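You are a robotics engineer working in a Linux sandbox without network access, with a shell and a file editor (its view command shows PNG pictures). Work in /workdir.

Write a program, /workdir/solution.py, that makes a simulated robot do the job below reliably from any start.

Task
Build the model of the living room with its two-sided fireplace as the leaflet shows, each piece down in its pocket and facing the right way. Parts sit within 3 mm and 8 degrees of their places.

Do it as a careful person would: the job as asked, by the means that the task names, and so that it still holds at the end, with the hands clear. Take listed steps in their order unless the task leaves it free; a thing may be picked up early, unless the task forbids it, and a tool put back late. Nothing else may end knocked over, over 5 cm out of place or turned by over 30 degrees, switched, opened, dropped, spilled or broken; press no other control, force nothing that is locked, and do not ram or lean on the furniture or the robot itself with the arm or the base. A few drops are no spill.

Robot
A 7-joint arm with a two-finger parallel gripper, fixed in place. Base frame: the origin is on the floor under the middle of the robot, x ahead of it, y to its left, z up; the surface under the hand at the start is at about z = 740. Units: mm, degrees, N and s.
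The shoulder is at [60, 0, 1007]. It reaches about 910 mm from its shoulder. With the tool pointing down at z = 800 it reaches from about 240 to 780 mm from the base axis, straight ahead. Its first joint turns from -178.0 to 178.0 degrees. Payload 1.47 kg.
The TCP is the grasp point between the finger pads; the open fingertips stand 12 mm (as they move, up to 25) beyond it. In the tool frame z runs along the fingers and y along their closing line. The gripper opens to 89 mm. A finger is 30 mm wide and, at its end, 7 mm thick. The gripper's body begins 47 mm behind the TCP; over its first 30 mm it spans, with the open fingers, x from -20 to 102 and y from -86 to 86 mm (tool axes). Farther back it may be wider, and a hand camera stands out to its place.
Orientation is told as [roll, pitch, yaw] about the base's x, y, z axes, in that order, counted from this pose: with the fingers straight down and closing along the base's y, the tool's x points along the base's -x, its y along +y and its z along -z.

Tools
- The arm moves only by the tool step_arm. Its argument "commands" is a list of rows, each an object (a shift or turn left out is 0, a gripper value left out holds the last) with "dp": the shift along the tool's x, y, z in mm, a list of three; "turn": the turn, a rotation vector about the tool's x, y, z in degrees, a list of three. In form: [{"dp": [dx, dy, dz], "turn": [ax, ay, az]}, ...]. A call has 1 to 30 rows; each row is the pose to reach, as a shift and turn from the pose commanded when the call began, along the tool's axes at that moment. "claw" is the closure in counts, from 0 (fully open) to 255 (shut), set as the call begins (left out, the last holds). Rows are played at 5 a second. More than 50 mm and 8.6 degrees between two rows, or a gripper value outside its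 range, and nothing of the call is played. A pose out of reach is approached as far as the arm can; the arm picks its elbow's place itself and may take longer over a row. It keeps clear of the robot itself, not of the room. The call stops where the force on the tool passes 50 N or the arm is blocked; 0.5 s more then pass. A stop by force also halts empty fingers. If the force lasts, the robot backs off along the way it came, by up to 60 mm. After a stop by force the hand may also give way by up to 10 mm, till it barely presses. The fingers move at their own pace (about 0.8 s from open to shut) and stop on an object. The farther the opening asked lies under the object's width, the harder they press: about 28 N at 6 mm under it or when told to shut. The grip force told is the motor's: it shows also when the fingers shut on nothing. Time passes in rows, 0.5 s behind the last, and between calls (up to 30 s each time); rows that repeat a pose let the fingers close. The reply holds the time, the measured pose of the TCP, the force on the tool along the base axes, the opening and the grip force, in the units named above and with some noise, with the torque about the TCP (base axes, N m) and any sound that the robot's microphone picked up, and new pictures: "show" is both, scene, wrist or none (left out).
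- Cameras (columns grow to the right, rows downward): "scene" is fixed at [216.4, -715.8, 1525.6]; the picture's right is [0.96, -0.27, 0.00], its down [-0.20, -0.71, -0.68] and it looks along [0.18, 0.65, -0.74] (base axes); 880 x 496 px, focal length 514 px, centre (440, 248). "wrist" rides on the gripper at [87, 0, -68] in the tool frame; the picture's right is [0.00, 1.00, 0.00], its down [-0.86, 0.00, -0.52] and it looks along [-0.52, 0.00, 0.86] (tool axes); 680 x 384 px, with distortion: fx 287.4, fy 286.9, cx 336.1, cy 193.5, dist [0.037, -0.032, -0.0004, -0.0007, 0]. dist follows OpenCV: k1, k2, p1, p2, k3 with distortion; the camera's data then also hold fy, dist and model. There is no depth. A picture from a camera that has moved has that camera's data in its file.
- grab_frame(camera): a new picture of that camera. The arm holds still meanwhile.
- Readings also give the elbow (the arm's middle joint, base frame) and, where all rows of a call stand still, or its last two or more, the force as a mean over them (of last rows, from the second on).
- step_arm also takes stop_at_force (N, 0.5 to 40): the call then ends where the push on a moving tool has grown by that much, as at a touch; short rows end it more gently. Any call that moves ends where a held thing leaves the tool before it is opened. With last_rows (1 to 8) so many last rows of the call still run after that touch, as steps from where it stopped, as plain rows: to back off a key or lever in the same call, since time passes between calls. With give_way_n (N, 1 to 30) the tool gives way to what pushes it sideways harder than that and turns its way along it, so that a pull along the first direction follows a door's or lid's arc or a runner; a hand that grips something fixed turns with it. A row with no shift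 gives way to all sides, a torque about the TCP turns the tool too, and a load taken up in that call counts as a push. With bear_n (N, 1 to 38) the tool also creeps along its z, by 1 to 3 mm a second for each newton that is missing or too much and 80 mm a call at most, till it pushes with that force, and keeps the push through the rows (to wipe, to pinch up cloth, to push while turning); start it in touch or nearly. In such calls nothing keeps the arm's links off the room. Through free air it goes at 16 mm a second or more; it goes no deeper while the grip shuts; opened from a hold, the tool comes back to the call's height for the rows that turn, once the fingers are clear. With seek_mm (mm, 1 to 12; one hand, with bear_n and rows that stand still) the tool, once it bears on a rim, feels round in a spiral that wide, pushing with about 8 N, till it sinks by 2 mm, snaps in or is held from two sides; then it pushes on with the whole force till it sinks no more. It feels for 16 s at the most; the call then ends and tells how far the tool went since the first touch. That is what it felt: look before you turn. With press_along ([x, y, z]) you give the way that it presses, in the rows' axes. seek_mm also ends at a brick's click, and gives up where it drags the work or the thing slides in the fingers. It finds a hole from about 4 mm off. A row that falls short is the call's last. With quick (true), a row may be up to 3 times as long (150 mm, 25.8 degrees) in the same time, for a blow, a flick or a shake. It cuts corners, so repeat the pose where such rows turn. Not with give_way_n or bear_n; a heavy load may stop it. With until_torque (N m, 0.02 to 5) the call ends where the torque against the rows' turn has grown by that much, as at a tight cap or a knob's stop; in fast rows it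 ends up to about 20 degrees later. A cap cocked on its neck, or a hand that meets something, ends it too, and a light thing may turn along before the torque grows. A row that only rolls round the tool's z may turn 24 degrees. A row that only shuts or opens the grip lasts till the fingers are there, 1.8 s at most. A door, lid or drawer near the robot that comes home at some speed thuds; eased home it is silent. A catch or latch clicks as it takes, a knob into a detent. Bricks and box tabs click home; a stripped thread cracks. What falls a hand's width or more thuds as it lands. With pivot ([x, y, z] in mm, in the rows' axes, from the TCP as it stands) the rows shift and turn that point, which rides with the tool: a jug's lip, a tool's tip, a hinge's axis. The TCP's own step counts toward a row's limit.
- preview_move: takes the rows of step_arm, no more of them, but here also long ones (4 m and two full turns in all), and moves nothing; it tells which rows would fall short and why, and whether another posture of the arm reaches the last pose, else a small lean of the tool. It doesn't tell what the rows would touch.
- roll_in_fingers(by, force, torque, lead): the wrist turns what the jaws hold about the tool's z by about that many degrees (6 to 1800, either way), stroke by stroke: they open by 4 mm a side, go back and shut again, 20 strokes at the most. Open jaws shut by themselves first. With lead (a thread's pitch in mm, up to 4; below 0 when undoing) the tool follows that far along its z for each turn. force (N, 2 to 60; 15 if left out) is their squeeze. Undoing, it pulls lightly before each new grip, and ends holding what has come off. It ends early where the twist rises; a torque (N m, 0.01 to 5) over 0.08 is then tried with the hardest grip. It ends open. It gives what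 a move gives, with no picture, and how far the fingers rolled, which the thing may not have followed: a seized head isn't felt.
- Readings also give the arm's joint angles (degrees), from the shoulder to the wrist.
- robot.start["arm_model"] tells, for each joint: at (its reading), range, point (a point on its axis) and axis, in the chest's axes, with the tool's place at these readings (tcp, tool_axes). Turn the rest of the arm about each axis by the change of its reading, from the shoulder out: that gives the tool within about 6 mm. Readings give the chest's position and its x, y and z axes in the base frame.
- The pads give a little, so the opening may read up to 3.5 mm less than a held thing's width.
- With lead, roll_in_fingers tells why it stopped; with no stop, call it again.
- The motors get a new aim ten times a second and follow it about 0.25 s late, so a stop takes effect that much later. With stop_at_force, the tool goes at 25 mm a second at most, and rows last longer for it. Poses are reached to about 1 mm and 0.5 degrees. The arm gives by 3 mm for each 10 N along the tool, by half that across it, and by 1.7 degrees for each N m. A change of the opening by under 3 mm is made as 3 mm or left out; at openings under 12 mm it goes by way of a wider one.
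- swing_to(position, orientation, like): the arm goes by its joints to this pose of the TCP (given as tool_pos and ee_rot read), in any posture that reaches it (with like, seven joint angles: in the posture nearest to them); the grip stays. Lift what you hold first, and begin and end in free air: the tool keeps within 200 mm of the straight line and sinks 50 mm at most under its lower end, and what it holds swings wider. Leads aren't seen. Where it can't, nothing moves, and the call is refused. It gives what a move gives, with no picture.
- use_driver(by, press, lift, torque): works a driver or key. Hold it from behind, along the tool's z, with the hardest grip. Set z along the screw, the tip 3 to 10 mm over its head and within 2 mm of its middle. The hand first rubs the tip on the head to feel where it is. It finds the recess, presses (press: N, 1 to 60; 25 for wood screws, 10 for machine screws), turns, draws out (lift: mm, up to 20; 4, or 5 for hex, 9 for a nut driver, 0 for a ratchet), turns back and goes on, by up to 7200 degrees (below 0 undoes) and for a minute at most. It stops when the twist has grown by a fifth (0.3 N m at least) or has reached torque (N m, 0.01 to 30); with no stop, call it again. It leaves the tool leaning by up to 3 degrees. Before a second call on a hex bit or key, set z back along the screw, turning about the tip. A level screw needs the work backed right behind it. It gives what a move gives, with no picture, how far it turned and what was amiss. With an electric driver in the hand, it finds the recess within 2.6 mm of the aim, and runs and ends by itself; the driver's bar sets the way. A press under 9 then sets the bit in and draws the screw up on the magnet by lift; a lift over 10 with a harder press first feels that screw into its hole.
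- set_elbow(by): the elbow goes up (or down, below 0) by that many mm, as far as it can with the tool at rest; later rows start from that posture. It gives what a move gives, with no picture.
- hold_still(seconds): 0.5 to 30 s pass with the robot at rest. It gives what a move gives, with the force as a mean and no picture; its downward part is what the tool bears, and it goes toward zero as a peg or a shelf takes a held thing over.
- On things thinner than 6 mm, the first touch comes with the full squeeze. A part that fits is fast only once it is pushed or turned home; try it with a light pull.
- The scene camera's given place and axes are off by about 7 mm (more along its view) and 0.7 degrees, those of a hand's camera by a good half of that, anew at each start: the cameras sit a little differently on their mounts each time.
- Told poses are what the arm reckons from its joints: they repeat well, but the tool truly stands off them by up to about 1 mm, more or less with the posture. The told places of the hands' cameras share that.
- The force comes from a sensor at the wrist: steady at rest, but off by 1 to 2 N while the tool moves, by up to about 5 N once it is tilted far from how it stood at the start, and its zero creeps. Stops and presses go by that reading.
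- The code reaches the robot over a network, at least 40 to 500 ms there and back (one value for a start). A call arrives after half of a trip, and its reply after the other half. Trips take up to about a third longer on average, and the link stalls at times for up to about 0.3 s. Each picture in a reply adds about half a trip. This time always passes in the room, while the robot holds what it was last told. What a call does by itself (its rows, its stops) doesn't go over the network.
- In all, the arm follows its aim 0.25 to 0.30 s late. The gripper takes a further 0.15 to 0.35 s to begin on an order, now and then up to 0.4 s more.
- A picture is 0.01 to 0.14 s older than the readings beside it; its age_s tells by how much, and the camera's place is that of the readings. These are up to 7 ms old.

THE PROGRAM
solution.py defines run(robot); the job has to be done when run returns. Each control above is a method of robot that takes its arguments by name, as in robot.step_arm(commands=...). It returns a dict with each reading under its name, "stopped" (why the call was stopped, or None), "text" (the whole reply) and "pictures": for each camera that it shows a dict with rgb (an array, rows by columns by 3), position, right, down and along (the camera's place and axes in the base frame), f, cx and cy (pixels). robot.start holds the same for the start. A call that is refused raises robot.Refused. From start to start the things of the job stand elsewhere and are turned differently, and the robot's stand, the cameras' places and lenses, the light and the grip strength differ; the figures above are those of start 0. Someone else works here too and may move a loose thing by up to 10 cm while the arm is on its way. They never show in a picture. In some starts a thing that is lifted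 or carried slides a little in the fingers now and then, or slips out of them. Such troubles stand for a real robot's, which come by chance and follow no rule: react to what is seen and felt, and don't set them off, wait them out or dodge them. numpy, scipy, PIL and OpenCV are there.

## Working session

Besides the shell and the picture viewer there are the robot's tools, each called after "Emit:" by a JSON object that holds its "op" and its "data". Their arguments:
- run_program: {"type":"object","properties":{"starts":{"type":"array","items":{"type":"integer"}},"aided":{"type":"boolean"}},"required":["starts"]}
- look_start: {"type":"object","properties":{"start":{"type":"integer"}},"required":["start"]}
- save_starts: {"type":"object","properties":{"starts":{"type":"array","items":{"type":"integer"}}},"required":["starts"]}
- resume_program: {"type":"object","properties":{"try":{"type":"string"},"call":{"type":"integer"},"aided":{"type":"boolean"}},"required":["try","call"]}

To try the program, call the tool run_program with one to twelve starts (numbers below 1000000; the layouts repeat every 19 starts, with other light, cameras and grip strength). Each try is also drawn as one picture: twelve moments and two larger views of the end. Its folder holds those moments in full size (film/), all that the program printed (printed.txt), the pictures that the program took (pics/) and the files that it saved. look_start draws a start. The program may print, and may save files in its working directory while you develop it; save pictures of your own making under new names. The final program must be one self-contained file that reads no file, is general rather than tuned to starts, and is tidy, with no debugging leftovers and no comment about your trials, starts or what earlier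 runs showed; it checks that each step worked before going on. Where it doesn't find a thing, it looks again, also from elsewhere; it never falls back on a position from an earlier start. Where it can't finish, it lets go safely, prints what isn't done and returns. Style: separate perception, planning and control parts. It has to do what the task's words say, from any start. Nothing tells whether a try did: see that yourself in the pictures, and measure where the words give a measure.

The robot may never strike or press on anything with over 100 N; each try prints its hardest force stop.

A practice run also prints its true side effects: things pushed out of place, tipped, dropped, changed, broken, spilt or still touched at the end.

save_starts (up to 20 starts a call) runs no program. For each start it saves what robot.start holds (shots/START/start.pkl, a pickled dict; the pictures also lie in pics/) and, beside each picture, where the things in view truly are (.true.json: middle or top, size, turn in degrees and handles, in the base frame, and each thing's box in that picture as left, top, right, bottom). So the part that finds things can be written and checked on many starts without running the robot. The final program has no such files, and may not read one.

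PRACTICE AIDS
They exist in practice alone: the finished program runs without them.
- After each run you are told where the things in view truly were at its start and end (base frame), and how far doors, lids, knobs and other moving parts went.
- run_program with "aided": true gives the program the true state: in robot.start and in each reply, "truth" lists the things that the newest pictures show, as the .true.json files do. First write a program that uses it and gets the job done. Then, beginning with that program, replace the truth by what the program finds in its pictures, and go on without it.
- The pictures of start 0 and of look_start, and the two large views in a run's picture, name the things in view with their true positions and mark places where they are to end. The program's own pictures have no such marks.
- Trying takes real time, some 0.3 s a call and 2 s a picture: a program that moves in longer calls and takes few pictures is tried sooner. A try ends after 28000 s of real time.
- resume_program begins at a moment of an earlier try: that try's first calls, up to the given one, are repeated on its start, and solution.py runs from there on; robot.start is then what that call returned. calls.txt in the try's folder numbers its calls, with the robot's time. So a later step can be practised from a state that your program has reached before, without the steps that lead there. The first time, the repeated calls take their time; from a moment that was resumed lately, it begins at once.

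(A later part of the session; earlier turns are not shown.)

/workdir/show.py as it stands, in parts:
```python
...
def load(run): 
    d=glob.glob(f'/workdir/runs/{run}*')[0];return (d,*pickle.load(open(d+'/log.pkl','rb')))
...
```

View /workdir/v/a.png

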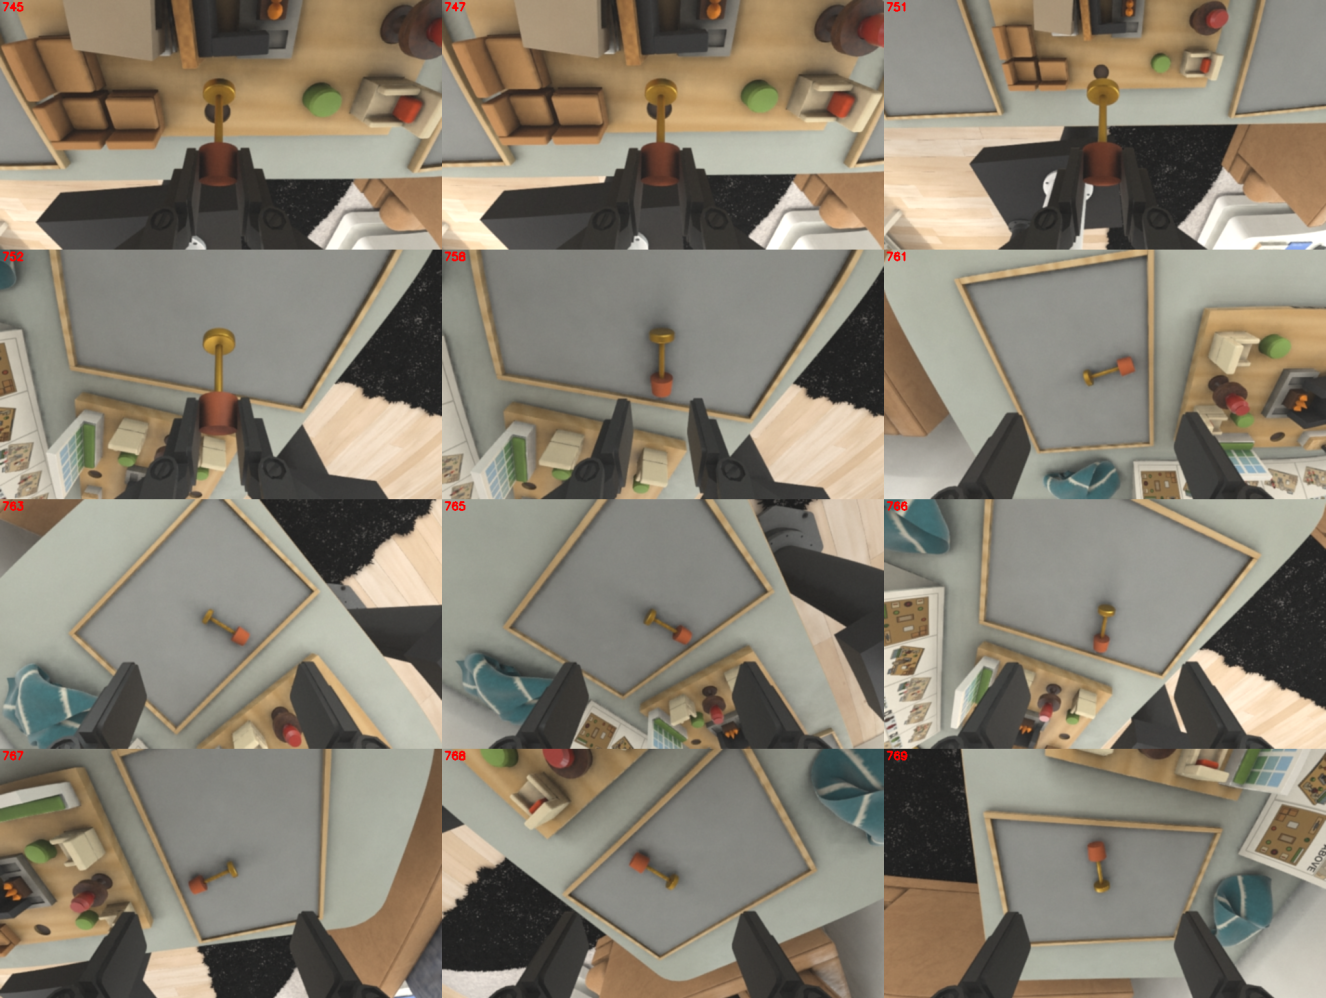

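```bash
cd /workdir && export OMP_NUM_THREADS=1 OPENBLAS_NUM_THREADS=1; grep -n -A22 "def follow(self, view)" src/d_vision.py | grep DEBUG | cut -c1-260; python3 - <<'E'
from show import *
N=[];S=[]
for f in sorted(glob.glob('runs/02[678]*/log.pkl')+glob.glob('runs/03[01]*/log.pkl')):
    r=f.split('/')[1];d,LOG,CALLS,st=load(r);sw=False;cur=None
    for e in LOG:
        if e['what']=='closed': cur=[r,e['call'],e['kind'],[]];N.append(cur)
        if e['what']=='setback' and 'SWUNG' in e['why']: S.append(N.pop());cur[2]=e['why']
        if e['what']=='held': cur[3].append(round(float(max(e['kept'],e['slid']-.08,e['tipped']-.17)),2))
N=[n for n in N if n[3]]
print(len(N));[print(*n) for n in sorted(N,key=lambda n:min(n[3]))[:16]]
print();print([(s[2][6:],s[3][:2]) for s in S])
E
```

```text
242-        S = [edge_support(self, o, [view], [])[0] for o, _ in options]  # DEBUG
243-        note("held", kept=S[0], slid=max(S[1:23]), tipped=max(S[23:]), by=twist_between(np.eye(4), inverse(frame) @ best @ inverse(pose) @ frame))  # DEBUG
767
027_start225 206 television [0.22, 0.27, 0.05]
026_start219 259 armchair [0.17, 0.67]
031_start312 61 fire [0.45, 0.39, 0.46, 0.52]
031_start311 109 firebox [0.47]
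028_start310 48 fire [0.53, 0.48]
031_start311 445 armchair [0.48, 0.51, 0.57]
031_start311 52 fire [0.49, 0.49]
031_start321 45 fire [0.53, 0.49]
026_start213 245 pedestal [0.63, 0.5]
026_start216 49 fire [0.55, 0.5]
027_start225 52 fire [0.55, 0.5]
028_start309 121 seat [0.62, 0.5]
026_start212 296 pedestal [0.65, 0.51]
028_start310 61 firebox [0.51, 0.52, 0.53, 0.53]
026_start216 118 seat [0.75, 0.52]
027_start224 53 fire [0.57, 0.52]

[('firebox 29', [0.25, 0.27]), ('seat 30', [0.23, 0.33]), ('media unit 33', []), ('television 24', [0.39, 0.41]), ('armchair 52', [0.35, 0.35]), ('ottoman 38', [0.41, 0.44]), ('window -18', [0.76, 0.94]), ('lamp 35', [0.23, 0.04]), ('firebox -37', [0.18, 0.2]), ('seat 32', [0.24, 0.31]), ('media unit 46', [0.34, 0.43]), ('television -23', [0.48, 0.48]), ('armchair 45', [0.27, 0.28]), ('ottoman -28', [0.38, 0.35]), ('window -23', [0.47, 0.72]), ('lamp -27', [0.34, 0.34]), ('firebox -38', [0.39, 0.47]), ('seat 41', [0.25, 0.36]), ('media unit 22', [0.58, 0.8]), ('television 43', [0.44, 0.5]), ('armchair 49', [0.29, 0.26]), ('ottoman -39', [0.42, 0.23]), ('window -24', [0.12, 0.11]), ('firebox 45', [0.41, 0.37]), ('seat 34', [0.21, 0.26]), ('media unit 43', [0.34, 0.51]), ('armchair 39', [0.52, 0.65]), ('ottoman -37', [0.21, 0.33]), ('window 23', [0.59, 0.78]), ('lamp 41', [0.2, 0.08])]
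```

```bash
cd /workdir && ls && grep -n "def follow" -A60 src/d_vision.py
```

```text
base0.py
brief.py
build.py
cal.pkl
closeup.py
cols.py
crops.py
d1.pkl
d2.pkl
data.py
det.py
dev
dimfit.py
ed.py
endview.py
far.py
final_candidate.py
geo.py
he0.pkl
held_test.py
heldview.py
ins.py
ins2.py
items.pkl
j3.py
joints.py
keep
keep.sh
lathefit.py
lib.py
mem.py
mont.py
o1
ott.py
pics
plan_test.py
platefit.py
plates.pkl
pm.py
rests.py
runs
s36.py
scat.py
seq.py
shots
show.py
slides.py
slides2.py
slides3.py
solution.py
src
src_v1
src_v2
src_v3
src_v4
src_v5
src_v6
start0
state.py
stock.py
swing314.py
symm.py
t.py
t2.py
topmap.py
unused.py
v
ways.py
229:    def follow(self, view):
230-        """Refits the piece, which may have slid and tipped between the pads, and gives the share of its contours found."""
231-        pose, downward = self.pose_in(view), -view.tool[2, :3]
232-        frame = view.tool @ make_pose(10 * UP, turn([0, heading(downward[[2, 0]]), 0]))
233-        slides = lattice([0], [0], range(-8, 35, 2), [0], [0], [0])
234-        tips = lattice([0], [0], range(-6, 34, 3), [0], (-6, 0, 6), [0])
235-        # Unmoved, slid, or slid and tipped: the moves to start from, their freedom, and by how much they have to fit better.
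236-        cases = [(np.zeros((1, 6)), [0.1, 0.3, 0.1, 0.2, 0.05, 0.4], 0),
237-                 (slides, [0.1, 0.3, 3, 0.2, 0.1, 0.5], 0.08),
238-                 (tips, [1.5, 0.3, 3, 4 if self.round else 0.2, 3, 0.5], 0.17)]
239-        options = [(fit_pose(self, moved_in(frame, move, pose), [view], [], freedom, (5, 3, 2, 2), frame), handicap)
240-                   for moves, freedom, handicap in cases for move in moves]
241-        best, _ = max(options, key=lambda option: edge_support(self, option[0], [view], [])[0] - option[1])
242-        S = [edge_support(self, o, [view], [])[0] for o, _ in options]  # DEBUG
243-        note("held", kept=S[0], slid=max(S[1:23]), tipped=max(S[23:]), by=twist_between(np.eye(4), inverse(frame) @ best @ inverse(pose) @ frame))  # DEBUG
244-        self.before_camera = inverse(view.pose) @ best
245-        return edge_support(self, best, [view], [])[0]
246-
247-
248-def search_plate(views, centre, extent, yaws, cell):
249-    """The plate's pose within the extent round the centre, by its pattern of light wood and dark pockets."""
250-    half = round(240 / cell)
251-    axis = cell * np.arange(-round(extent / cell) - half, round(extent / cell) + half + 1)
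252-    ground = lattice(axis, axis, [0]) + centre
253-    wood, votes = np.zeros(len(ground)), np.zeros(len(ground))
254-    for view in views:
255-        pixels = view.project(ground)
256-        shown = sample(view.open_mask, pixels, cv2.INTER_NEAREST)
257-        red, _, blue = sample(view.image, pixels).T
258-        wood += shown * np.clip(((red - blue) / (red + 60) - 0.2) * 12, -1, 1)
259-        votes += shown
260-    wood = (wood / np.maximum(votes, 1)).reshape(len(axis), -1).astype(np.float32)
261-    patch = lattice(*[cell * np.arange(-half, half + 1)] * 2, [-1])
262-    outside = (np.abs(patch[:, :2]) - PLATE_SIZE[:2] / 2).max(1)
263-    top = PLATE.material_at(patch) == WOOD
264-    pockets, surround = ~top & (outside < 0), (outside > 0) & (outside < 20)
265-    pattern = (top / top.sum() - 0.7 * pockets / pockets.sum() - 0.3 * surround / surround.sum()) / 2
266-    pattern = pattern.reshape(2 * half + 1, -1).astype(np.float32)
267-    found = []
268-    for yaw in yaws:
269-        turned = cv2.warpAffine(pattern, cv2.getRotationMatrix2D((half, half), float(yaw), 1), pattern.shape)
270-        _, score, _, (column, row) = cv2.minMaxLoc(cv2.matchTemplate(wood, turned, cv2.TM_CCORR))
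271-        found.append((score, centre[0] + axis[row + half], centre[1] + axis[column + half], yaw))
272-    score, x, y, yaw = max(found)
273-    return flat_pose(x, y, centre[2], yaw), score
274-
275-
276-def white_balance(views, plate):
277-    """The gains that give the bare plate its usual colour."""
278-    skin = PLATE.skin
279-    points = apply(plate, skin.point[(skin.normal[:, 2] > 0.9) & (skin.material == WOOD)][::7])
280-    return PAINTS[WOOD][0] / np.median([np.median(sample(v.image, v.project(points[v.shows(points)])), 0) for v in views], 0)
281-
282-
283-def calibrate(views, plate):
284-    """The camera's true place on its mount and the plate's pose, from views of the bare plate."""
285-    measured = []
286-    for view in views:
287-        near = heading(plate[:3, 0]) + np.arange(-6, 6.1, 1.5)
288-        pose, _ = search_plate([view], plate[:3, 3], 50, near, 2.5)
289-        pose = fit_pose(PLATE, pose, [view], [], [20, 20, 20, 2, 2, 3], (12, 9, 6, 4, 3, 2))
```

```bash
cd /workdir && cat src/g_grasping.py
```

```text
# ======================================================================================
# Planning: how to hold a piece, and by which moves to bring it to its place
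# ======================================================================================

PAD_WIDTH, PAD_LENGTH, JAW_DEPTH = 30, 39, 45
NOTHING = -999.0


def thickness_maps(shape, axes):
    """The shape's two outer faces along the middle one of the axes, on a millimetre grid round its middle."""
    half = np.abs(axes.T) @ (shape.high - shape.middle)
    grids = [np.arange(-np.ceil(h) - 1, np.ceil(h) + 1, step) + step / 2 for h, step in zip(half, (1, 0.5, 1))]
    solid = (shape.material_at(shape.middle + lattice(*grids) @ axes.T) != AIR).reshape([len(g) for g in grids])
    faces = [np.where(solid, side * grids[1][:, None] + 0.25, NOTHING).max(1) for side in (1, -1)]
    return np.stack(faces, -1).astype(np.float32), np.array([grids[0][0], grids[2][0]])


def pad_fits(shape, axes, faces, corner, swing):
    """The grasps with the hand swung so far about its closing line, rated by where the pads touch."""
    hand = axes @ turn([0, swing, 0])
    mass, depths = (shape.centre_of_mass - shape.middle) @ hand, (shape.edges.point - shape.middle) @ hand[:, 2]
    deepest = min(depths.max() - 2, depths.min() + JAW_DEPTH)
    tips = lattice(mass[0] + np.arange(-24, 25, 6), [0], np.arange(deepest, depths.min() + 3, -2.5))
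    pad = lattice(spread(-PAD_WIDTH / 2, PAD_WIDTH / 2, 1), [0], spread(-JAW_DEPTH, 0, 1))
    between = sample(faces, ((tips[:, None] + pad) @ turn([0, swing, 0]).T)[..., [2, 0]] - corner[::-1], cv2.INTER_NEAREST)
    outer = between.max(1)
    touch = (between > outer[:, None] - 0.9).all(-1) & (pad[:, 2] > -PAD_LENGTH)
    width, area = outer.sum(1), np.maximum(touch.sum(1), 1)
    centre = touch @ pad / area[:, None]
    spreads = np.sqrt(np.maximum(touch @ pad ** 2 / area[:, None] - centre ** 2, 0.01))[:, [0, 2]]
    tips[:, 1] = (outer[:, 0] - outer[:, 1]) / 2
    narrow = 10 / np.linalg.norm(spreads, axis=1) + 3 / spreads.min(1)
    lopsided = np.linalg.norm((tips + centre - mass) * [1, 0.7, 0.3], axis=1) / 10
    at_pad_edge = (centre[:, 0] / 7) ** 2 + (3 / np.minimum(centre[:, 2], -0.5)) ** 2 + (centre[:, 2] / 30) ** 2
    cost = narrow + lopsided + at_pad_edge
    good = (width > 3) & (width < FULL_OPENING - 2 * FINGER_GAP) & (area > 15) & (cost < 12)
    places = shape.middle + (tips[good] - UP * tip_length(width[good])[:, None]) @ hand.T
    poses = [make_pose(place, hand @ turn(UP * flip)) for place in places for flip in (0, 180)]
    return Samples(pose=np.reshape(poses, (-1, 4, 4)), width=np.repeat(width[good], 2), cost=np.repeat(cost[good], 2))


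@cache
def grasps(shape, from_above):
    """Ways to hold the shape: the tool's pose in its axes, the width held, and a cost for a weak hold."""
    found, swings = [], range(135, 226, 15) if from_above else range(0, 360, 15)
    for axes in (np.eye(3), turn(UP * 90), turn([90, 0, 0]))[:3 - from_above]:
        if shape.folds or abs(axes[0, 1]) < 0.5:
            faces, corner = thickness_maps(shape, axes)
            found += [pad_fits(shape, axes, faces, corner, swing) for swing in swings]
    return Samples.joined(found)


def twins(shape, pose):
    """The poses in which the shape looks the same; for a round one, some of them."""
    if shape.folds:
        return np.array([pose @ flat_pose(0, 0, 0, 360 / shape.folds * i) for i in range(shape.folds)])
    if abs(pose[2, 2]) < 0.9:
        return np.array([pose @ flat_pose(0, 0, 0, heading(pose[2, :2]))])
    return np.array([pose @ flat_pose(0, 0, 0, spin) for spin in range(0, 360, 18)])


def opening_for(width):
    return min(2 * round(width / 2 + FINGER_GAP), FULL_OPENING)


def lean_cost(tools):
    return (angle_between(tools[..., :3, 2], -UP) / 32) ** 2


@dataclass
class Transfer:
    """One move of a piece: the tool's pose in its axes, the width held, and its poses before and after."""

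    piece: Body
    grasp: np.ndarray
    width: float
    source: np.ndarray
    target: np.ndarray
    cost: float
    remainder: float = 0.0  # the cost of the moves that have to follow
    step: Step = None  # the step that it completes, if any

    @property
    def total(self):
        return self.cost + self.remainder


def cheapest(transfers):
    return min((t for t in transfers if t and np.isfinite(t.total)), key=lambda transfer: transfer.total, default=None)


def first_of(transfers):
    return next(filter(None, transfers), None)


class GraspPlanner:
    """Chooses the grasps that bring one piece to a pose, setting it down in between if need be."""

    def __init__(self, kinematics, camera, workplace, shunned, piece, ignored):
        self.kinematics, self.camera, self.workplace, self.shunned = kinematics, camera, workplace, shunned
        self.piece, self.shape = piece, piece.shape
        self.terrain = Terrain(workplace.table, workplace.bodies(piece, *ignored))

    def room_costs(self, pose, tools, widths):
        """What speaks against the hand at each of these poses, round the piece at its pose, for lack of room."""
        costs, openings = np.empty(len(tools)), np.array([opening_for(width) for width in widths])
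        with_piece = self.terrain.plus(Body(self.shape, pose))
        for opening in np.unique(openings):
            points, these = hand_points(opening), np.flatnonzero(openings == opening)
            for rows in np.array_split(these, len(these) // 200 + 1):
                room = self.terrain.headroom(tools[rows], points, 2, 4, 7, 12)
                tight = [2, 0.8, 0.3] @ (room[1:] < 1.5) + 1.5 * np.exp((1.5 - room[0].clip(0)) / 2)
                costs[rows] = np.where(with_piece.headroom(tools[rows], points, 2)[0] > 1.5, tight, np.inf)
        eyes = (tools @ self.camera)[:, :3, 3]
        sights = eyes[:, None] + (apply(pose, self.shape.middle) - eyes)[:, None] * np.linspace(0.1, 0.9, 17)[:, None]
        return costs + 2 * (sights[..., 2] < self.terrain.heights[self.terrain.cells(sights)]).any(1)

    def reach_costs(self, tools):
        """What speaks against the arm's posture at these poses and above them."""
        _, kinds, kind_of = np.unique(np.round(tools[:, :3] * [20, 20, 20, 0.08]), True, True, axis=0)
        joints, reached = self.kinematics.solve(tools[kinds])
        reached_above = [self.kinematics.solve([shifted(tool, rise * UP) for tool in tools[kinds]])[1] for rise in (70, 120)]
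        wrists = self.kinematics.forward(joints)[1][:, 5]
        reached &= wrists[:, 2] > self.terrain.heights_within(WRIST_RADIUS)[self.terrain.cells(wrists)] + WRIST_RADIUS
        elbow, _, wrist, roll = np.abs(joints[:, 3:]).T
        costs = 2 * (42 / elbow) ** 6 + (15 / wrist) ** 2 + (roll / 160) ** 6 + 8 * (roll > 162) + 4 * ~reached_above[1]
        return np.where(reached & reached_above[0], costs, np.inf)[kind_of.ravel()]

    def rate(self, pose, options):
        """For each grasp, its least cost with the piece so placed, and the twin of the pose that gives it."""
        poses = twins(self.shape, pose)
        tools = poses[:, None] @ options.pose
        usable = (np.abs(tools[..., 2, 1]) < 0.65) & (angle_between(tools[..., :3, 2], -UP) < MAX_LEAN + 5)
        costs = np.where(usable, lean_cost(tools) + 8 * tools[..., 2, 1] ** 2, np.inf)
        for failed in self.shunned:
            costs += 3 * (np.linalg.norm((tools - failed)[..., :3, :] * [1, 1, 1, 0.03], axis=(-2, -1)) < 0.6)
        if usable.any():
            costs[usable] += self.room_costs(pose, tools[usable], np.broadcast_to(options.width, usable.shape)[usable])
        usable = np.isfinite(costs)
        if usable.any():
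            costs[usable] += self.reach_costs(tools[usable])
        return Samples(cost=costs.min(0), pose=poses[costs.argmin(0)])

    def link(self, options, source, target, remainder=0.0):
        costs = options.cost + source.cost + target.cost
        best = costs.argmin()
        return Transfer(self.piece, options.pose[best], options.width[best], source.pose[best], target.pose[best],
                        costs[best], remainder)

    def direct(self, target):
        """The cheapest single transfer of the upright piece, or None."""
        source, options = self.piece.pose, grasps(self.shape, True)
        bound = options.cost + sum(lean_cost(twins(self.shape, pose)[0] @ options.pose) for pose in (source, target))
        order, best = np.argsort(bound), None
        for first in range(0, len(order), 80):
            if best and best.cost < bound[order[first]] + 1:
                break
            some = options.where(order[first:first + 80])
            best = cheapest([self.link(some, self.rate(source, some), self.rate(target, some)), best])
        return best

    def stops(self, rests, terrain):
        """Poses in which the piece may be set down on the way."""
        spots = parking_spots(self.workplace, terrain, self.shape, 2)
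        return [flat_pose(*spot, yaw + heading(spot) + 45 * count) @ rest
                for rest in rests for count, spot in enumerate(spots)
                for yaw in (range(0, 360, 90) if self.shape.folds or not upright(rest) else [0])]

    def indirect(self, target, rests):
        """The first transfer of the cheapest chain by way of such rests; the last starts from an upright one."""
        options = grasps(self.shape, all(upright(pose) for pose in (self.piece.pose, *rests)))
        start, goal = self.rate(self.piece.pose, options), self.rate(target, options)
        stops = self.stops(rests, self.terrain)
        if not stops or np.isinf(start.cost.min() + goal.cost.min()):
            return None
        rated = [self.rate(pose, options) for pose in stops]
        onward = np.array([self.link(options, stop, goal).cost + 3 if upright(pose) else np.inf
                           for pose, stop in zip(stops, rated)])
        hops = np.array([[(options.cost + a.cost + b.cost).min() + 3 for b in rated] for a in rated])
        for _ in range(2):
            onward = np.minimum(onward, (hops + onward).min(1))
        return cheapest(self.link(options, start, stop, remainder) for stop, remainder in zip(rated, onward))

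    def toward(self, step):
        """The next transfer on the piece's way to the step's place, or None."""
        target = self.workplace.place(step)
        best = self.direct(target) if upright(self.piece.pose) else None
        if best:
            best.step = step
        for rests, enough in ((self.shape.rests[:1], 14), (self.shape.rests, 30)):
            if not best or best.total > enough:
                best = cheapest([best, self.indirect(target, rests)])
        return best

    def aside(self):
        """A transfer to a free spot at some distance, or None."""
        standing = upright(self.piece.pose)
        stops = self.stops(self.shape.rests[:1 if standing else None], self.terrain.plus(self.piece))
        options = grasps(self.shape, standing)
        start = self.rate(self.piece.pose, options)
        return cheapest(self.link(options, start, self.rate(stop, options), 4 * (not upright(stop))) for stop in stops)

    def put_by(self, grasp, width):
        """A free pose for the piece that is already so held, or None."""
        options = Samples(pose=grasp[None], width=np.array([width]), cost=np.zeros(1))
        rated = [self.rate(stop, options) for stop in self.stops(self.shape.rests[:1], self.terrain)]
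        transfer = cheapest(self.link(options, stop, stop) for stop in rated)
        return transfer and transfer.target


def next_transfer(planner, workplace, step):
    """What to move next: strays off the plate, then the step's own piece, or else a piece that hems these in."""
    placed = Body(SHAPES[step.kind], workplace.place(step))
    strays = [piece for piece in sorted(workplace.loose, key=lambda piece: -piece.middle[2])
              if piece is workplace.hemmed_in or workplace.plate.covers(piece.middle) or piece.stands_over(placed)]
    candidates = [piece for piece in workplace.loose if piece.kind == step.kind and set(strays) <= {piece}]

    def useful(ignored):
        return (cheapest(planner(piece, ignored).toward(step) for piece in candidates)
                or first_of(planner(piece, ignored).aside() for piece in strays))

    best = useful([])
    if best or not (candidates or strays):
        return best
    crowded = np.array([body.middle for body in strays or (placed, *candidates)])
    movable = workplace.loose + [piece for built, piece in workplace.built.items() if not workplace.burdens(built)]
    distances = {piece: np.linalg.norm(crowded - piece.middle, axis=1).min()
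                 for piece in movable if piece not in strays + candidates}
    neighbours = sorted((piece for piece in distances if distances[piece] < 150),
                        key=lambda piece: (piece not in workplace.loose, distances[piece]))
    for count in range(1, len(neighbours) + 1):
        if freed := useful(neighbours[:count]):
            workplace.hemmed_in = freed.piece
            return first_of(planner(piece).aside() for piece in reversed(neighbours[:count]))
    return None
```

```bash
cd /workdir && cat src/h_control.py
```

```text
# ======================================================================================
# Control: the arm
# ======================================================================================


class Setback(Exception):
    """A step went wrong in a way that a fresh look and a new try may mend."""


class Arm:
    """Plays planned poses on the robot and keeps its latest reading."""

    def __init__(self, robot):
        self.robot, self.reading = robot, robot.start
        self.shut, self.load = False, 0.0  # whether the fingers press, and the width of the piece that they hold
        self.cramped = False  # whether it has fallen short of a pose since it was last in a good posture

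    @property
    def pose(self):
        return tool_pose(self.reading)

    @property
    def opening(self):
        return self.reading["gripper_width"]

    @property
    def roll(self):
        return self.reading["joint angles"][6]

    def call(self, control, **arguments):
        try:
            self.reading = control(**arguments)
        except self.robot.Refused as refusal:
            raise Setback(f"a move was refused ({refusal})") from refusal

    def play(self, poses, look=False, **options):
        """One call of step_arm; True if nothing stopped it."""
        steps = inverse(self.pose) @ np.array(poses)
        rows = [{"dp": step[:3, 3].tolist(), "turn": turn_vector(step[:3, :3]).tolist()} for step in steps]
        self.call(self.robot.step_arm, commands=rows, show="wrist" if look else "none", **options)
        stopped = self.reading["stopped"] or ""
        self.cramped |= "blocked" in stopped
        if self.load and (self.opening < self.load - 3 or "left the tool" in stopped):
            self.load = 0.0
            raise Setback("the piece slipped in the fingers or out of them")
        return not stopped

    def raise_elbow(self):
        self.call(self.robot.set_elbow, by=250)

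    def limber_up(self):
        """Turns the wrist away from its limit and raises the elbow."""
        self.follow(glide(self.pose, nudged(self.pose, np.r_[0, 0, 0, np.clip(self.roll, -75, 75) * UP])))
        self.raise_elbow()

    def swing(self, goal, joints):
        """Rises to the goal's height, goes toward it as far as it can, and takes up the posture there."""
        self.creep(at_height(self.pose, goal[2, 3]), 5, 8)
        self.follow(glide(self.pose, make_pose(goal[:3, 3], self.pose[:3, :3]), step=20))
        orientation = Rotation.from_matrix(goal[:3, :3] @ HAND_DOWN).as_euler("xyz", degrees=True)
        self.cramped = False
        self.call(self.robot.swing_to, position=goal[:3, 3].tolist(), orientation=orientation.tolist(), like=joints.tolist())

    def follow(self, path, look=False, **options):
        """Along the path, in as many calls as it needs, with a picture at the end if wanted."""
        path = list(path) + [path[-1]] * (3 if look else 1)
        while path:
            turned = Rotation.from_matrix(np.array(path)[:30, :3, :3] @ self.pose[:3, :3].T).magnitude()
            count = int(np.argmax(np.r_[turned > np.radians(165), True]))
            count -= 4 * (0 < len(path) - count < 4)
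            if not self.play(path[:count], look and count == len(path), **options):
                return False
            if np.abs(twist_between(self.pose, path[count - 1]) / [8, 8, 8, 3, 3, 3]).max() > 1:
                self.cramped = True
                return False
            path = path[count:]
        return True

    def creep(self, goal, step, force, look=False):
        """Straight to the goal in rows of that length; False if a touch ended the move."""
        return self.follow(glide(self.pose, goal, step=step), look, stop_at_force=force)

    def align(self, goal):
        """Takes out what is left between the pose and a goal close by, as far as the arm's smallest step allows."""
        for _ in range(3):
            if np.all(np.abs(twist_between(self.pose, goal)) < [0.5, 0.5, 1.5, 0.5, 0.5, 0.35]):
                break
            self.follow(glide(self.pose, goal, step=5))

    def ease_in(self):
        """Pushes lightly downward and gives way sideways, so that a rim's bevel guides the piece; then eases off."""
        self.play([self.pose] * 12, bear_n=5, give_way_n=1, press_along=(self.pose[:3, :3].T @ -UP).tolist())
        self.play([shifted(self.pose, UP * np.clip(self.reading["force"][2] / 2.5 - 0.5, 0, 2))])

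    def grip(self):
        self.shut = True
        self.play([self.pose] * 4, look=True, claw=255)

    def open(self, opening):
        self.shut, self.load = False, 0.0
        self.play([self.pose] * 4, claw=claw_for(opening))

    def let_go(self, floor):
        """Lowers whatever the fingers still hold till it rests, opens them a little, and rises."""
        self.load = 0.0
        self.play([self.pose] * 3)
        if self.shut and self.opening > 2:
            self.creep(at_height(self.pose, floor + tip_length(self.opening)), 2, 2.5)
            self.open(opening_for(self.opening))
        self.shut = False
        self.creep(shifted(self.pose, 60 * UP), 5, 8)


def claw_for(opening):
    return int(round(255 * (1 - opening / FULL_OPENING)))


# ======================================================================================
# Control: looking round
# ======================================================================================

# Rows of target x and y on the table, bearing, angle from the vertical and distance of the camera.
PLATE_STATIONS = [(-100, -45, 0, 31, 250), (100, 45, 0, 31, 250), (100, -45, 180, 31, 250), (-100, 45, 180, 31, 250),
                  (0, 0, 90, 31, 260), (0, 0, 270, 31, 260), (0, 0, 45, 4, 250), (0, 0, 225, 4, 250),
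                  (0, 0, 170, 52, 280), (0, 0, 330, 52, 280)]
# The places to look at, from the plate's middle and in its axes.
TRAY_PLACES = {-1: (-345, -10), 1: (345, -10)}
PLATE_PLACE = (0, -10)
OUTER_PLACES = [(-430, -10), (430, -10)]
TALLEST_LOOSE = max((shape.high - shape.low).max() for shape in SHAPES.values()) + TRAY_FLOOR


def stations_round(x, y, turned, distance):
    return [(x, y, bearing + turned, 31, distance) for bearing in range(0, 360, 60)] + [(x, y, turned, 3, distance + 10)]


class Scout:
    """Moves the camera round and keeps the knowledge of the workplace up to date."""

    def __init__(self, arm):
        self.arm, self.mount, self.gain = arm, np.eye(4), 1.0
        self.workplace = self.navigator = None
        self.kinematics = Kinematics(arm.reading)
        self.camera = inverse(arm.pose) @ self.view().pose
        self.bearings = itertools.count(0, 25)
        self.unfound = []  # the kinds that the latest survey did not find

    def view(self):
        return View(self.arm.reading, mount=self.mount, gain=self.gain)

    def terrain(self, *without):
        return Terrain(self.workplace.table, self.workplace.bodies(*without))

    def fly(self, goal, opening):
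        """Takes the empty hand to the goal, if it can over all that may stand about unseen, and takes a picture."""
        self.mind_posture()
        terrain, points = self.terrain(), hand_points(max(opening, opening_for(self.arm.opening - 2 * FINGER_GAP)))
        for option in (terrain.raised(self.workplace.table[2, 3] + TALLEST_LOOSE), terrain):
            if path := self.navigator.route(option, self.arm.pose, self.arm.roll, goal, points, laden=False):
                return self.arm.follow(path, look=True, claw=claw_for(opening))
        return False

    def mind_posture(self):
        """Brings the arm back to the posture that all plans assume, if it has strayed from it."""
        arm, bearing = self.arm, np.clip(heading(self.arm.pose[:3, 3]), -60, 60)
        sideways = abs(arm.reading["joint angles"][2])  # how far the elbow has swung aside
        if arm.cramped or sideways > 80 or not self.navigator.reaches([arm.pose], arm.roll):
            goal = make_pose(430 * direction(bearing) + (self.workplace.table[2, 3] + 260) * UP, hand_turn(bearing + 180))
            arm.swing(goal, self.kinematics.solve([goal])[0][0])
        elif sideways > 45:
            arm.raise_elbow()

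    def visit(self, stations):
        """Readings with pictures from those of the stations that the arm can get to."""
        terrain = self.terrain().raised(self.workplace.table[2, 3] + TALLEST_LOOSE)
        tour = self.navigator.tour(terrain, self.camera, self.workplace.table, stations, self.arm.pose)
        return [self.arm.reading for pose in tour if self.fly(pose, FULL_OPENING)]

    def lay_out(self, plate):
        table = flat_pose(*plate[:2, 3], plate[2, 3] - PLATE_SIZE[2], heading(plate[:3, 0]))
        self.workplace = Workplace(table, Body(PLATE, plate, "plate"))
        self.navigator = Navigator(self.kinematics, table)

    def find_plate(self):
        """Finds the plate from afar, then measures it, and with it the camera's mount and colours, from close by."""
        views = [View(self.arm.reading, "scene"), self.view()]
        centre = np.array([450, 0, TABLE_HEIGHT + PLATE_SIZE[2]])
        self.arm.limber_up()
        for _ in range(3):
            plate, _ = search_plate(views, centre, 520, np.arange(0, 360, 4), 5)
            plate, _ = search_plate(views, plate[:3, 3], 30, heading(plate[:3, 0]) + np.arange(-4, 4, 0.5), 2.5)
            self.lay_out(plate)
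            readings = self.visit(PLATE_STATIONS)
            if calibration := calibrate([View(reading) for reading in readings], plate):
                self.mount, plate = calibration
                self.gain = white_balance([View(reading, mount=self.mount) for reading in readings], plate)
                self.camera = self.camera @ self.mount
                note("cal", mount=self.mount, gain=self.gain, plate=plate)  # DEBUG
                return self.lay_out(plate)
            views += [View(reading) for reading in readings]
        raise Setback("the plate was not found")

    def views_of(self, place, distance=320):
        """Views from all round a place on the table, each time from new bearings."""
        readings = self.visit(stations_round(*place, next(self.bearings), distance))
        if len(readings) < 3:
            raise Setback("the camera could not be brought round the place")
        return [View(reading, mount=self.mount, gain=self.gain) for reading in readings]

    def take_stock(self, seen):
        """Brings the workplace up to date by the views of some places."""
        workplace = self.workplace
        patches = [(views, workplace.table @ flat_pose(*place, 0)) for place, views in seen.items()]
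        for views, frame in patches:
            note("stock", frame=frame, loose=[(b.kind, b.pose) for b in workplace.loose], built=[(LEAFLET.index(s), b.pose) for s, b in workplace.built.items()], trays=[b.pose for b in workplace.trays], plate=workplace.plate.pose, table=workplace.table, tools=[v.tool for v in views], missing=workplace.missing())  # DEBUG
            workplace.review(views, frame)
        workplace.search(patches)
        note("searched", missing=workplace.missing())  # DEBUG

    def survey(self):
        """Finds the trays and the pieces in and beside them, and looks elsewhere while some are still missing."""
        workplace = self.workplace
        seen = {place: self.views_of(place) for place in TRAY_PLACES.values()}
        trays = [find_tray(seen[place], workplace.table, side) for side, place in TRAY_PLACES.items()]
        workplace.trays = list(filter(None, trays))
        self.take_stock(seen)
        for place in (PLATE_PLACE, *OUTER_PLACES):
            if workplace.missing():
                self.inspect(place)
        self.unfound = workplace.missing()

    def inspect(self, place):
        self.take_stock({place: self.views_of(place, 280)})

    def look_about(self):
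        """Looks round where the hand is, and farther if that leaves a piece missing."""
        self.inspect(tuple(np.clip(apply(inverse(self.workplace.table), self.arm.pose[:3, 3])[:2], [-420, -110], [420, 50])))
        if Counter(self.workplace.missing()) - Counter(self.unfound):
            self.survey()


# ======================================================================================
# Control: taking a piece and putting it down
# ======================================================================================

# Where, beside the place as it is seen, the piece is offered to it in turn.
OFFERS = [0 * UP] * 2 + [1.7 * direction(angle) for angle in (0, 180, 60, 240, 120, 300)]


class Handler:
    """Carries out one transfer, checking by sight and touch as it goes."""

    def __init__(self, scout, planner, transfer):
        self.scout, self.arm, self.workplace = scout, scout.arm, scout.workplace
        self.planner, self.transfer, self.piece = planner, transfer, transfer.piece
        self.opening, self.grip = opening_for(transfer.width), inverse(transfer.grasp)
        self.terrain, self.imprint, self.askew = planner.terrain, None, False

    @property
    def others(self):
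        return self.workplace.bodies(self.piece)

    @property
    def load_points(self):
        """The outline of the hand and the piece; if that has turned in the fingers, all the room that it may take."""
        points = Body(self.piece.shape, self.grip).points
        if self.askew:
            points = np.vstack([(points + slide * UP) @ turn([0, swing, 0])
                                for slide in (0, 20) for swing in range(-90, 91, 10)])
        return np.vstack([hand_points(self.opening), points[thinned(points, 4)]])

    @staticmethod
    def above(terrain, tool, points, least):
        """The pose over the given one at which the points clear the terrain round them."""
        return shifted(tool, UP * max(least, CLEARANCE + 1 - terrain.headroom(tool[None], points, MARGIN)[0, 0]))

    def sight_piece(self, views, least_credit):
        """Refits the piece where it stands, and gives the pose from which to grip it."""
        piece = self.piece
        before = piece.pose  # DEBUG
        piece.pose = fit_pose(piece.shape, piece.pose, views, self.others, [2, 2, 0.3, 0.1, 0.1, 2], (6, 4, 3, 2, 2))
        note("sight", kind=piece.kind, pose=piece.pose, moved=twist_between(before, piece.pose), credit=credit(piece, views[-1:], self.others))  # DEBUG
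        if credit(piece, views[-1:], self.others) < least_credit:
            raise Setback("the piece is not where it was")
        return nearest_twin(piece.shape, piece.pose, self.transfer.source) @ self.transfer.grasp

    def take(self, check_neighbours):
        piece, planned = self.piece, self.transfer.source @ self.transfer.grasp
        hover = self.above(self.terrain.plus(piece), planned, hand_points(self.opening), 60)
        if not self.scout.fly(hover, self.opening):
            raise Setback("the way to the piece is not free")
        views = [self.scout.view()]
        tool = self.sight_piece(views, DOUBTFUL)
        neighbours = [other for other in self.workplace.loose if other is not piece]
        if check_neighbours and any(self.workplace.shows_gone(other, views) for other in neighbours):
            raise Setback("another piece has been moved")
        self.arm.align(at_height(tool, hover[2, 3]))
        if not self.arm.creep(shifted(tool, 4 * UP), 5, 4, look=True):
            raise Setback("the fingers met something")
        tool = self.sight_piece(views + [self.scout.view()], 0.6 * DOUBTFUL)
        if not self.arm.creep(tool, 1, 3):
            note("floor")  # DEBUG
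            self.arm.follow([shifted(self.arm.pose, UP)])
        self.arm.grip()
        if not -4.5 < self.arm.opening - self.transfer.width < 3:
            raise Setback("the fingers did not close on the piece")
        self.arm.load, view = self.arm.opening, self.scout.view()
        self.imprint = Imprint(piece.shape, nearest_twin(piece.shape, piece.pose, self.transfer.source), view, self.others)
        self.grip = inverse(view.tool) @ self.imprint.pose_in(view)
        note("closed", kind=piece.kind, width=self.arm.opening, want=self.transfer.width, grip=self.grip, seen=nearest_twin(piece.shape, piece.pose, self.transfer.source), off=twist_between(inverse(self.transfer.grasp), self.grip), marks=self.imprint.marks.count)  # DEBUG
        if not self.arm.creep(shifted(self.arm.pose, 12 * UP), 3, 8):
            raise Setback("the piece is caught")

    def sight_grip(self):
        """Refits the piece in the fingers, or notes that it has shifted too far for that."""
        view = self.scout.view()
        share = self.imprint.follow(view)
        self.askew |= share < 0.4
        if not self.askew:
            self.grip = inverse(view.tool) @ self.imprint.pose_in(view)
        self.piece.pose = view.tool @ self.grip
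        note("grip", kind=self.piece.kind, grip=self.grip, share=share, width=self.arm.opening)  # DEBUG

    def carry(self, target, least):
        """Brings the piece, low and slowly, to stand over the target, and gives the height of the tool there."""
        hover = self.above(self.terrain, target @ inverse(self.grip), self.load_points, least)
        path = self.scout.navigator.route(self.terrain, self.arm.pose, self.arm.roll, hover, self.load_points, laden=True)
        if not path or not self.arm.follow(path, look=True):
            raise Setback("the way with the piece is not free")
        return hover[2, 3]

    def tool_for(self, target):
        """The tool's pose that puts the piece, as it is held now, at the target."""
        tool = nearest_twin(self.piece.shape, target, self.piece.pose) @ inverse(self.grip)
        if self.terrain.headroom(tool[None], hand_points(self.opening), 0)[0, 0] < 0:
            raise Setback("there is no room for the hand as it holds the piece now")
        return tool

    def sight_place(self, step):
        """Refits the piece, the plate and what is to bear the piece, and gives the tool's pose for the place."""
        workplace, view = self.workplace, self.scout.view()
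        self.sight_grip()
        if self.askew:
            raise Setback("the piece has turned in the fingers")
        plate, support = workplace.plate, workplace.support(step)
        before = workplace.place(step)  # DEBUG
        frame = make_pose(workplace.place(step)[:3, 3])
        pose = fit_pose(PLATE, plate.pose, [view], workplace.pieces(), [1, 1, 0.5, 0.1, 0.1, 0.5], (5, 3, 2, 2), frame)
        note("plate", support=edge_support(PLATE, pose, [view], workplace.pieces()))  # DEBUG
        if edge_support(PLATE, pose, [view], workplace.pieces())[0] < 0.35:
            raise Setback("the plate is not where it was")
        workplace.move_plate(pose)
        if support is not plate:
            freedom = [0.4, 0.4, 0.05, 0.02, 0.02, 0.7]
            support.pose = fit_pose(support.shape, support.pose, [view], workplace.bodies(support), freedom, (3, 2, 2))
        note("place", plate=plate.pose, place=workplace.place(step), moved=twist_between(before, workplace.place(step)), support=edge_support(support.shape, support.pose, [view], workplace.bodies(support)))  # DEBUG
        return self.tool_for(workplace.place(step))

    def sinks_in(self, step, tool, offset):
        """Lowers the piece from just over the rim; True if it went all the way down."""
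        self.arm.align(shifted(tool, offset + (step.depth + 2.5) * UP))
        err = twist_between(tool, self.arm.pose)  # DEBUG
        if self.arm.creep(shifted(tool, offset - 9 * UP), 0.8, 2.5):
            self.askew = True
            raise Setback("the piece did not touch down")
        first = self.arm.pose[2, 3] - tool[2, 3]  # DEBUG
        height = np.inf
        while tool[2, 3] + 1.2 < self.arm.pose[2, 3] < height - 2:
            height = self.arm.pose[2, 3]
            self.arm.ease_in()
        note("insert", kind=step.kind, first=first, left=self.arm.pose[2, 3] - tool[2, 3], err=err, force=self.arm.reading["force"])  # DEBUG
        return self.arm.pose[2, 3] - tool[2, 3] < min(step.depth - 2.6, 2.4)

    def insert(self, step):
        workplace = self.workplace
        height = self.carry(self.transfer.target, step.depth + 20)
        tool = self.sight_place(step)
        self.arm.align(at_height(tool, height))
        for offset in OFFERS:
            if not self.arm.creep(shifted(tool, (step.depth + 3) * UP), 4, 4, look=True):
                self.arm.follow([shifted(self.arm.pose, 4 * UP)], look=True)
            tool = self.sight_place(step)
            if self.sinks_in(step, tool, offset):
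                break
            self.arm.follow([at_height(self.arm.pose, tool[2, 3] + step.depth + 3)])
        else:
            raise Setback("the piece does not go in")
        self.release(workplace.place(step))
        workplace.loose.remove(self.piece)
        workplace.built[step] = self.piece
        if workplace.shows_unseated(step, [self.scout.view()]):
            raise Setback("the piece does not seem to sit in its place")

    def set_down(self, target):
        height = self.carry(target, 25)
        self.sight_grip()
        tool = self.tool_for(target)
        self.arm.align(at_height(tool, height))
        self.arm.creep(shifted(tool, 4 * UP), 1.5 if self.askew else 4, 3)
        self.arm.creep(shifted(tool, -self.piece.shape.radius * UP), 0.8, 2)
        self.release(target)
        piece, views = self.piece, [self.scout.view()]
        piece.pose = fit_pose(piece.shape, piece.pose, views, self.others, [2, 2, 0.1, 0.1, 0.1, 3], (6, 4, 3, 2, 2))
        if credit(piece, views, self.others) < DOUBTFUL:
            raise Setback("the piece did not stay as it was put")

    def release(self, target):
        """Opens the fingers, lifts the hand clear and takes a picture."""
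        self.piece.pose = nearest_twin(self.piece.shape, target, self.piece.pose)
        self.arm.open(self.opening)
        clear = self.above(self.terrain.plus(self.piece), self.arm.pose, hand_points(self.opening), 45)
        if not self.arm.creep(clear, 5, 6, look=True):
            raise Setback("the fingers met something as they rose")

    def retreat(self):
        """Gets rid of the piece as gently as can be, and leaves it to be found anew."""
        if self.arm.load:
            with suppress(Setback):
                self.arm.creep(self.above(self.terrain, self.arm.pose, self.load_points, 12), 3, 8, look=True)
                self.sight_grip()
                spot = self.planner.put_by(inverse(self.grip), self.transfer.width)
                self.set_down(self.transfer.source if spot is None else spot)
        if self.piece in self.workplace.loose:
            self.workplace.loose.remove(self.piece)
        self.arm.let_go(self.workplace.ground(self.arm.pose[:3, 3]))

    def carry_out(self, check_neighbours):
        try:
            self.take(check_neighbours)
            if self.transfer.step:
                self.insert(self.transfer.step)
            else:
                self.set_down(self.transfer.target)
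        except Setback:
            self.retreat()
            raise


# ======================================================================================
# Control: the job
# ======================================================================================

TRIES_PER_STEP = 14


class Builder:
    """Works through the leaflet, and looks afresh whenever something goes wrong."""

    def __init__(self, robot):
        self.scout = Scout(Arm(robot))
        self.shunned = []  # poses of the tool that have not led to a good grip
        self.just_looked = False

    def planner(self, piece, ignored=()):
        return GraspPlanner(self.scout.kinematics, self.scout.camera, self.scout.workplace, self.shunned, piece, ignored)

    def open_steps(self):
        workplace = self.scout.workplace
        return [step for step in LEAFLET if not workplace or step not in workplace.built]

    def advance(self, step):
        """Makes the next transfer for the step; surveys the table anew if none can be planned."""
        workplace = self.scout.workplace
        transfer = next_transfer(self.planner, workplace, step)
        if not transfer:
            note("setback", why="no transfer " + step.kind)  # DEBUG
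            self.just_looked = True
            return self.scout.survey()
        note("plan", kind=transfer.piece.kind, cost=transfer.cost, total=transfer.total, final=bool(transfer.step), width=transfer.width, lean=angle_between((transfer.source @ transfer.grasp)[:3, 2], -UP), grasp=transfer.grasp, source=transfer.source, target=transfer.target)  # DEBUG
        workplace.loosen(transfer.piece)
        try:
            Handler(self.scout, self.planner(transfer.piece), transfer).carry_out(check_neighbours=not self.just_looked)
            self.just_looked = False
        except Setback as setback:
            print(f"{transfer.piece.kind}: {setback}; looking again")
            note("setback", why=transfer.piece.kind + ": " + str(setback))  # DEBUG
            self.shunned.append(transfer.source @ transfer.grasp)
            self.just_looked = True
            self.scout.look_about()

    def build(self):
        self.scout.find_plate()
        tries = Counter()
        while steps := self.open_steps():
            tries[steps[0]] += 1
            if tries[steps[0]] > TRIES_PER_STEP:
                raise Setback(f"the {steps[0].kind} could not be brought to its place")
            try:
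                self.advance(steps[0])
                if not self.open_steps():
                    self.scout.inspect(PLATE_PLACE)
            except Setback as setback:
                print(f"A look failed: {setback}")


def run(robot):
    builder = Builder(robot)
    try:
        builder.build()
        print("The model is built.")
    except Setback as setback:
        print(f"Stopped: {setback}. Not in place: {', '.join(step.kind for step in builder.open_steps())}.")
```

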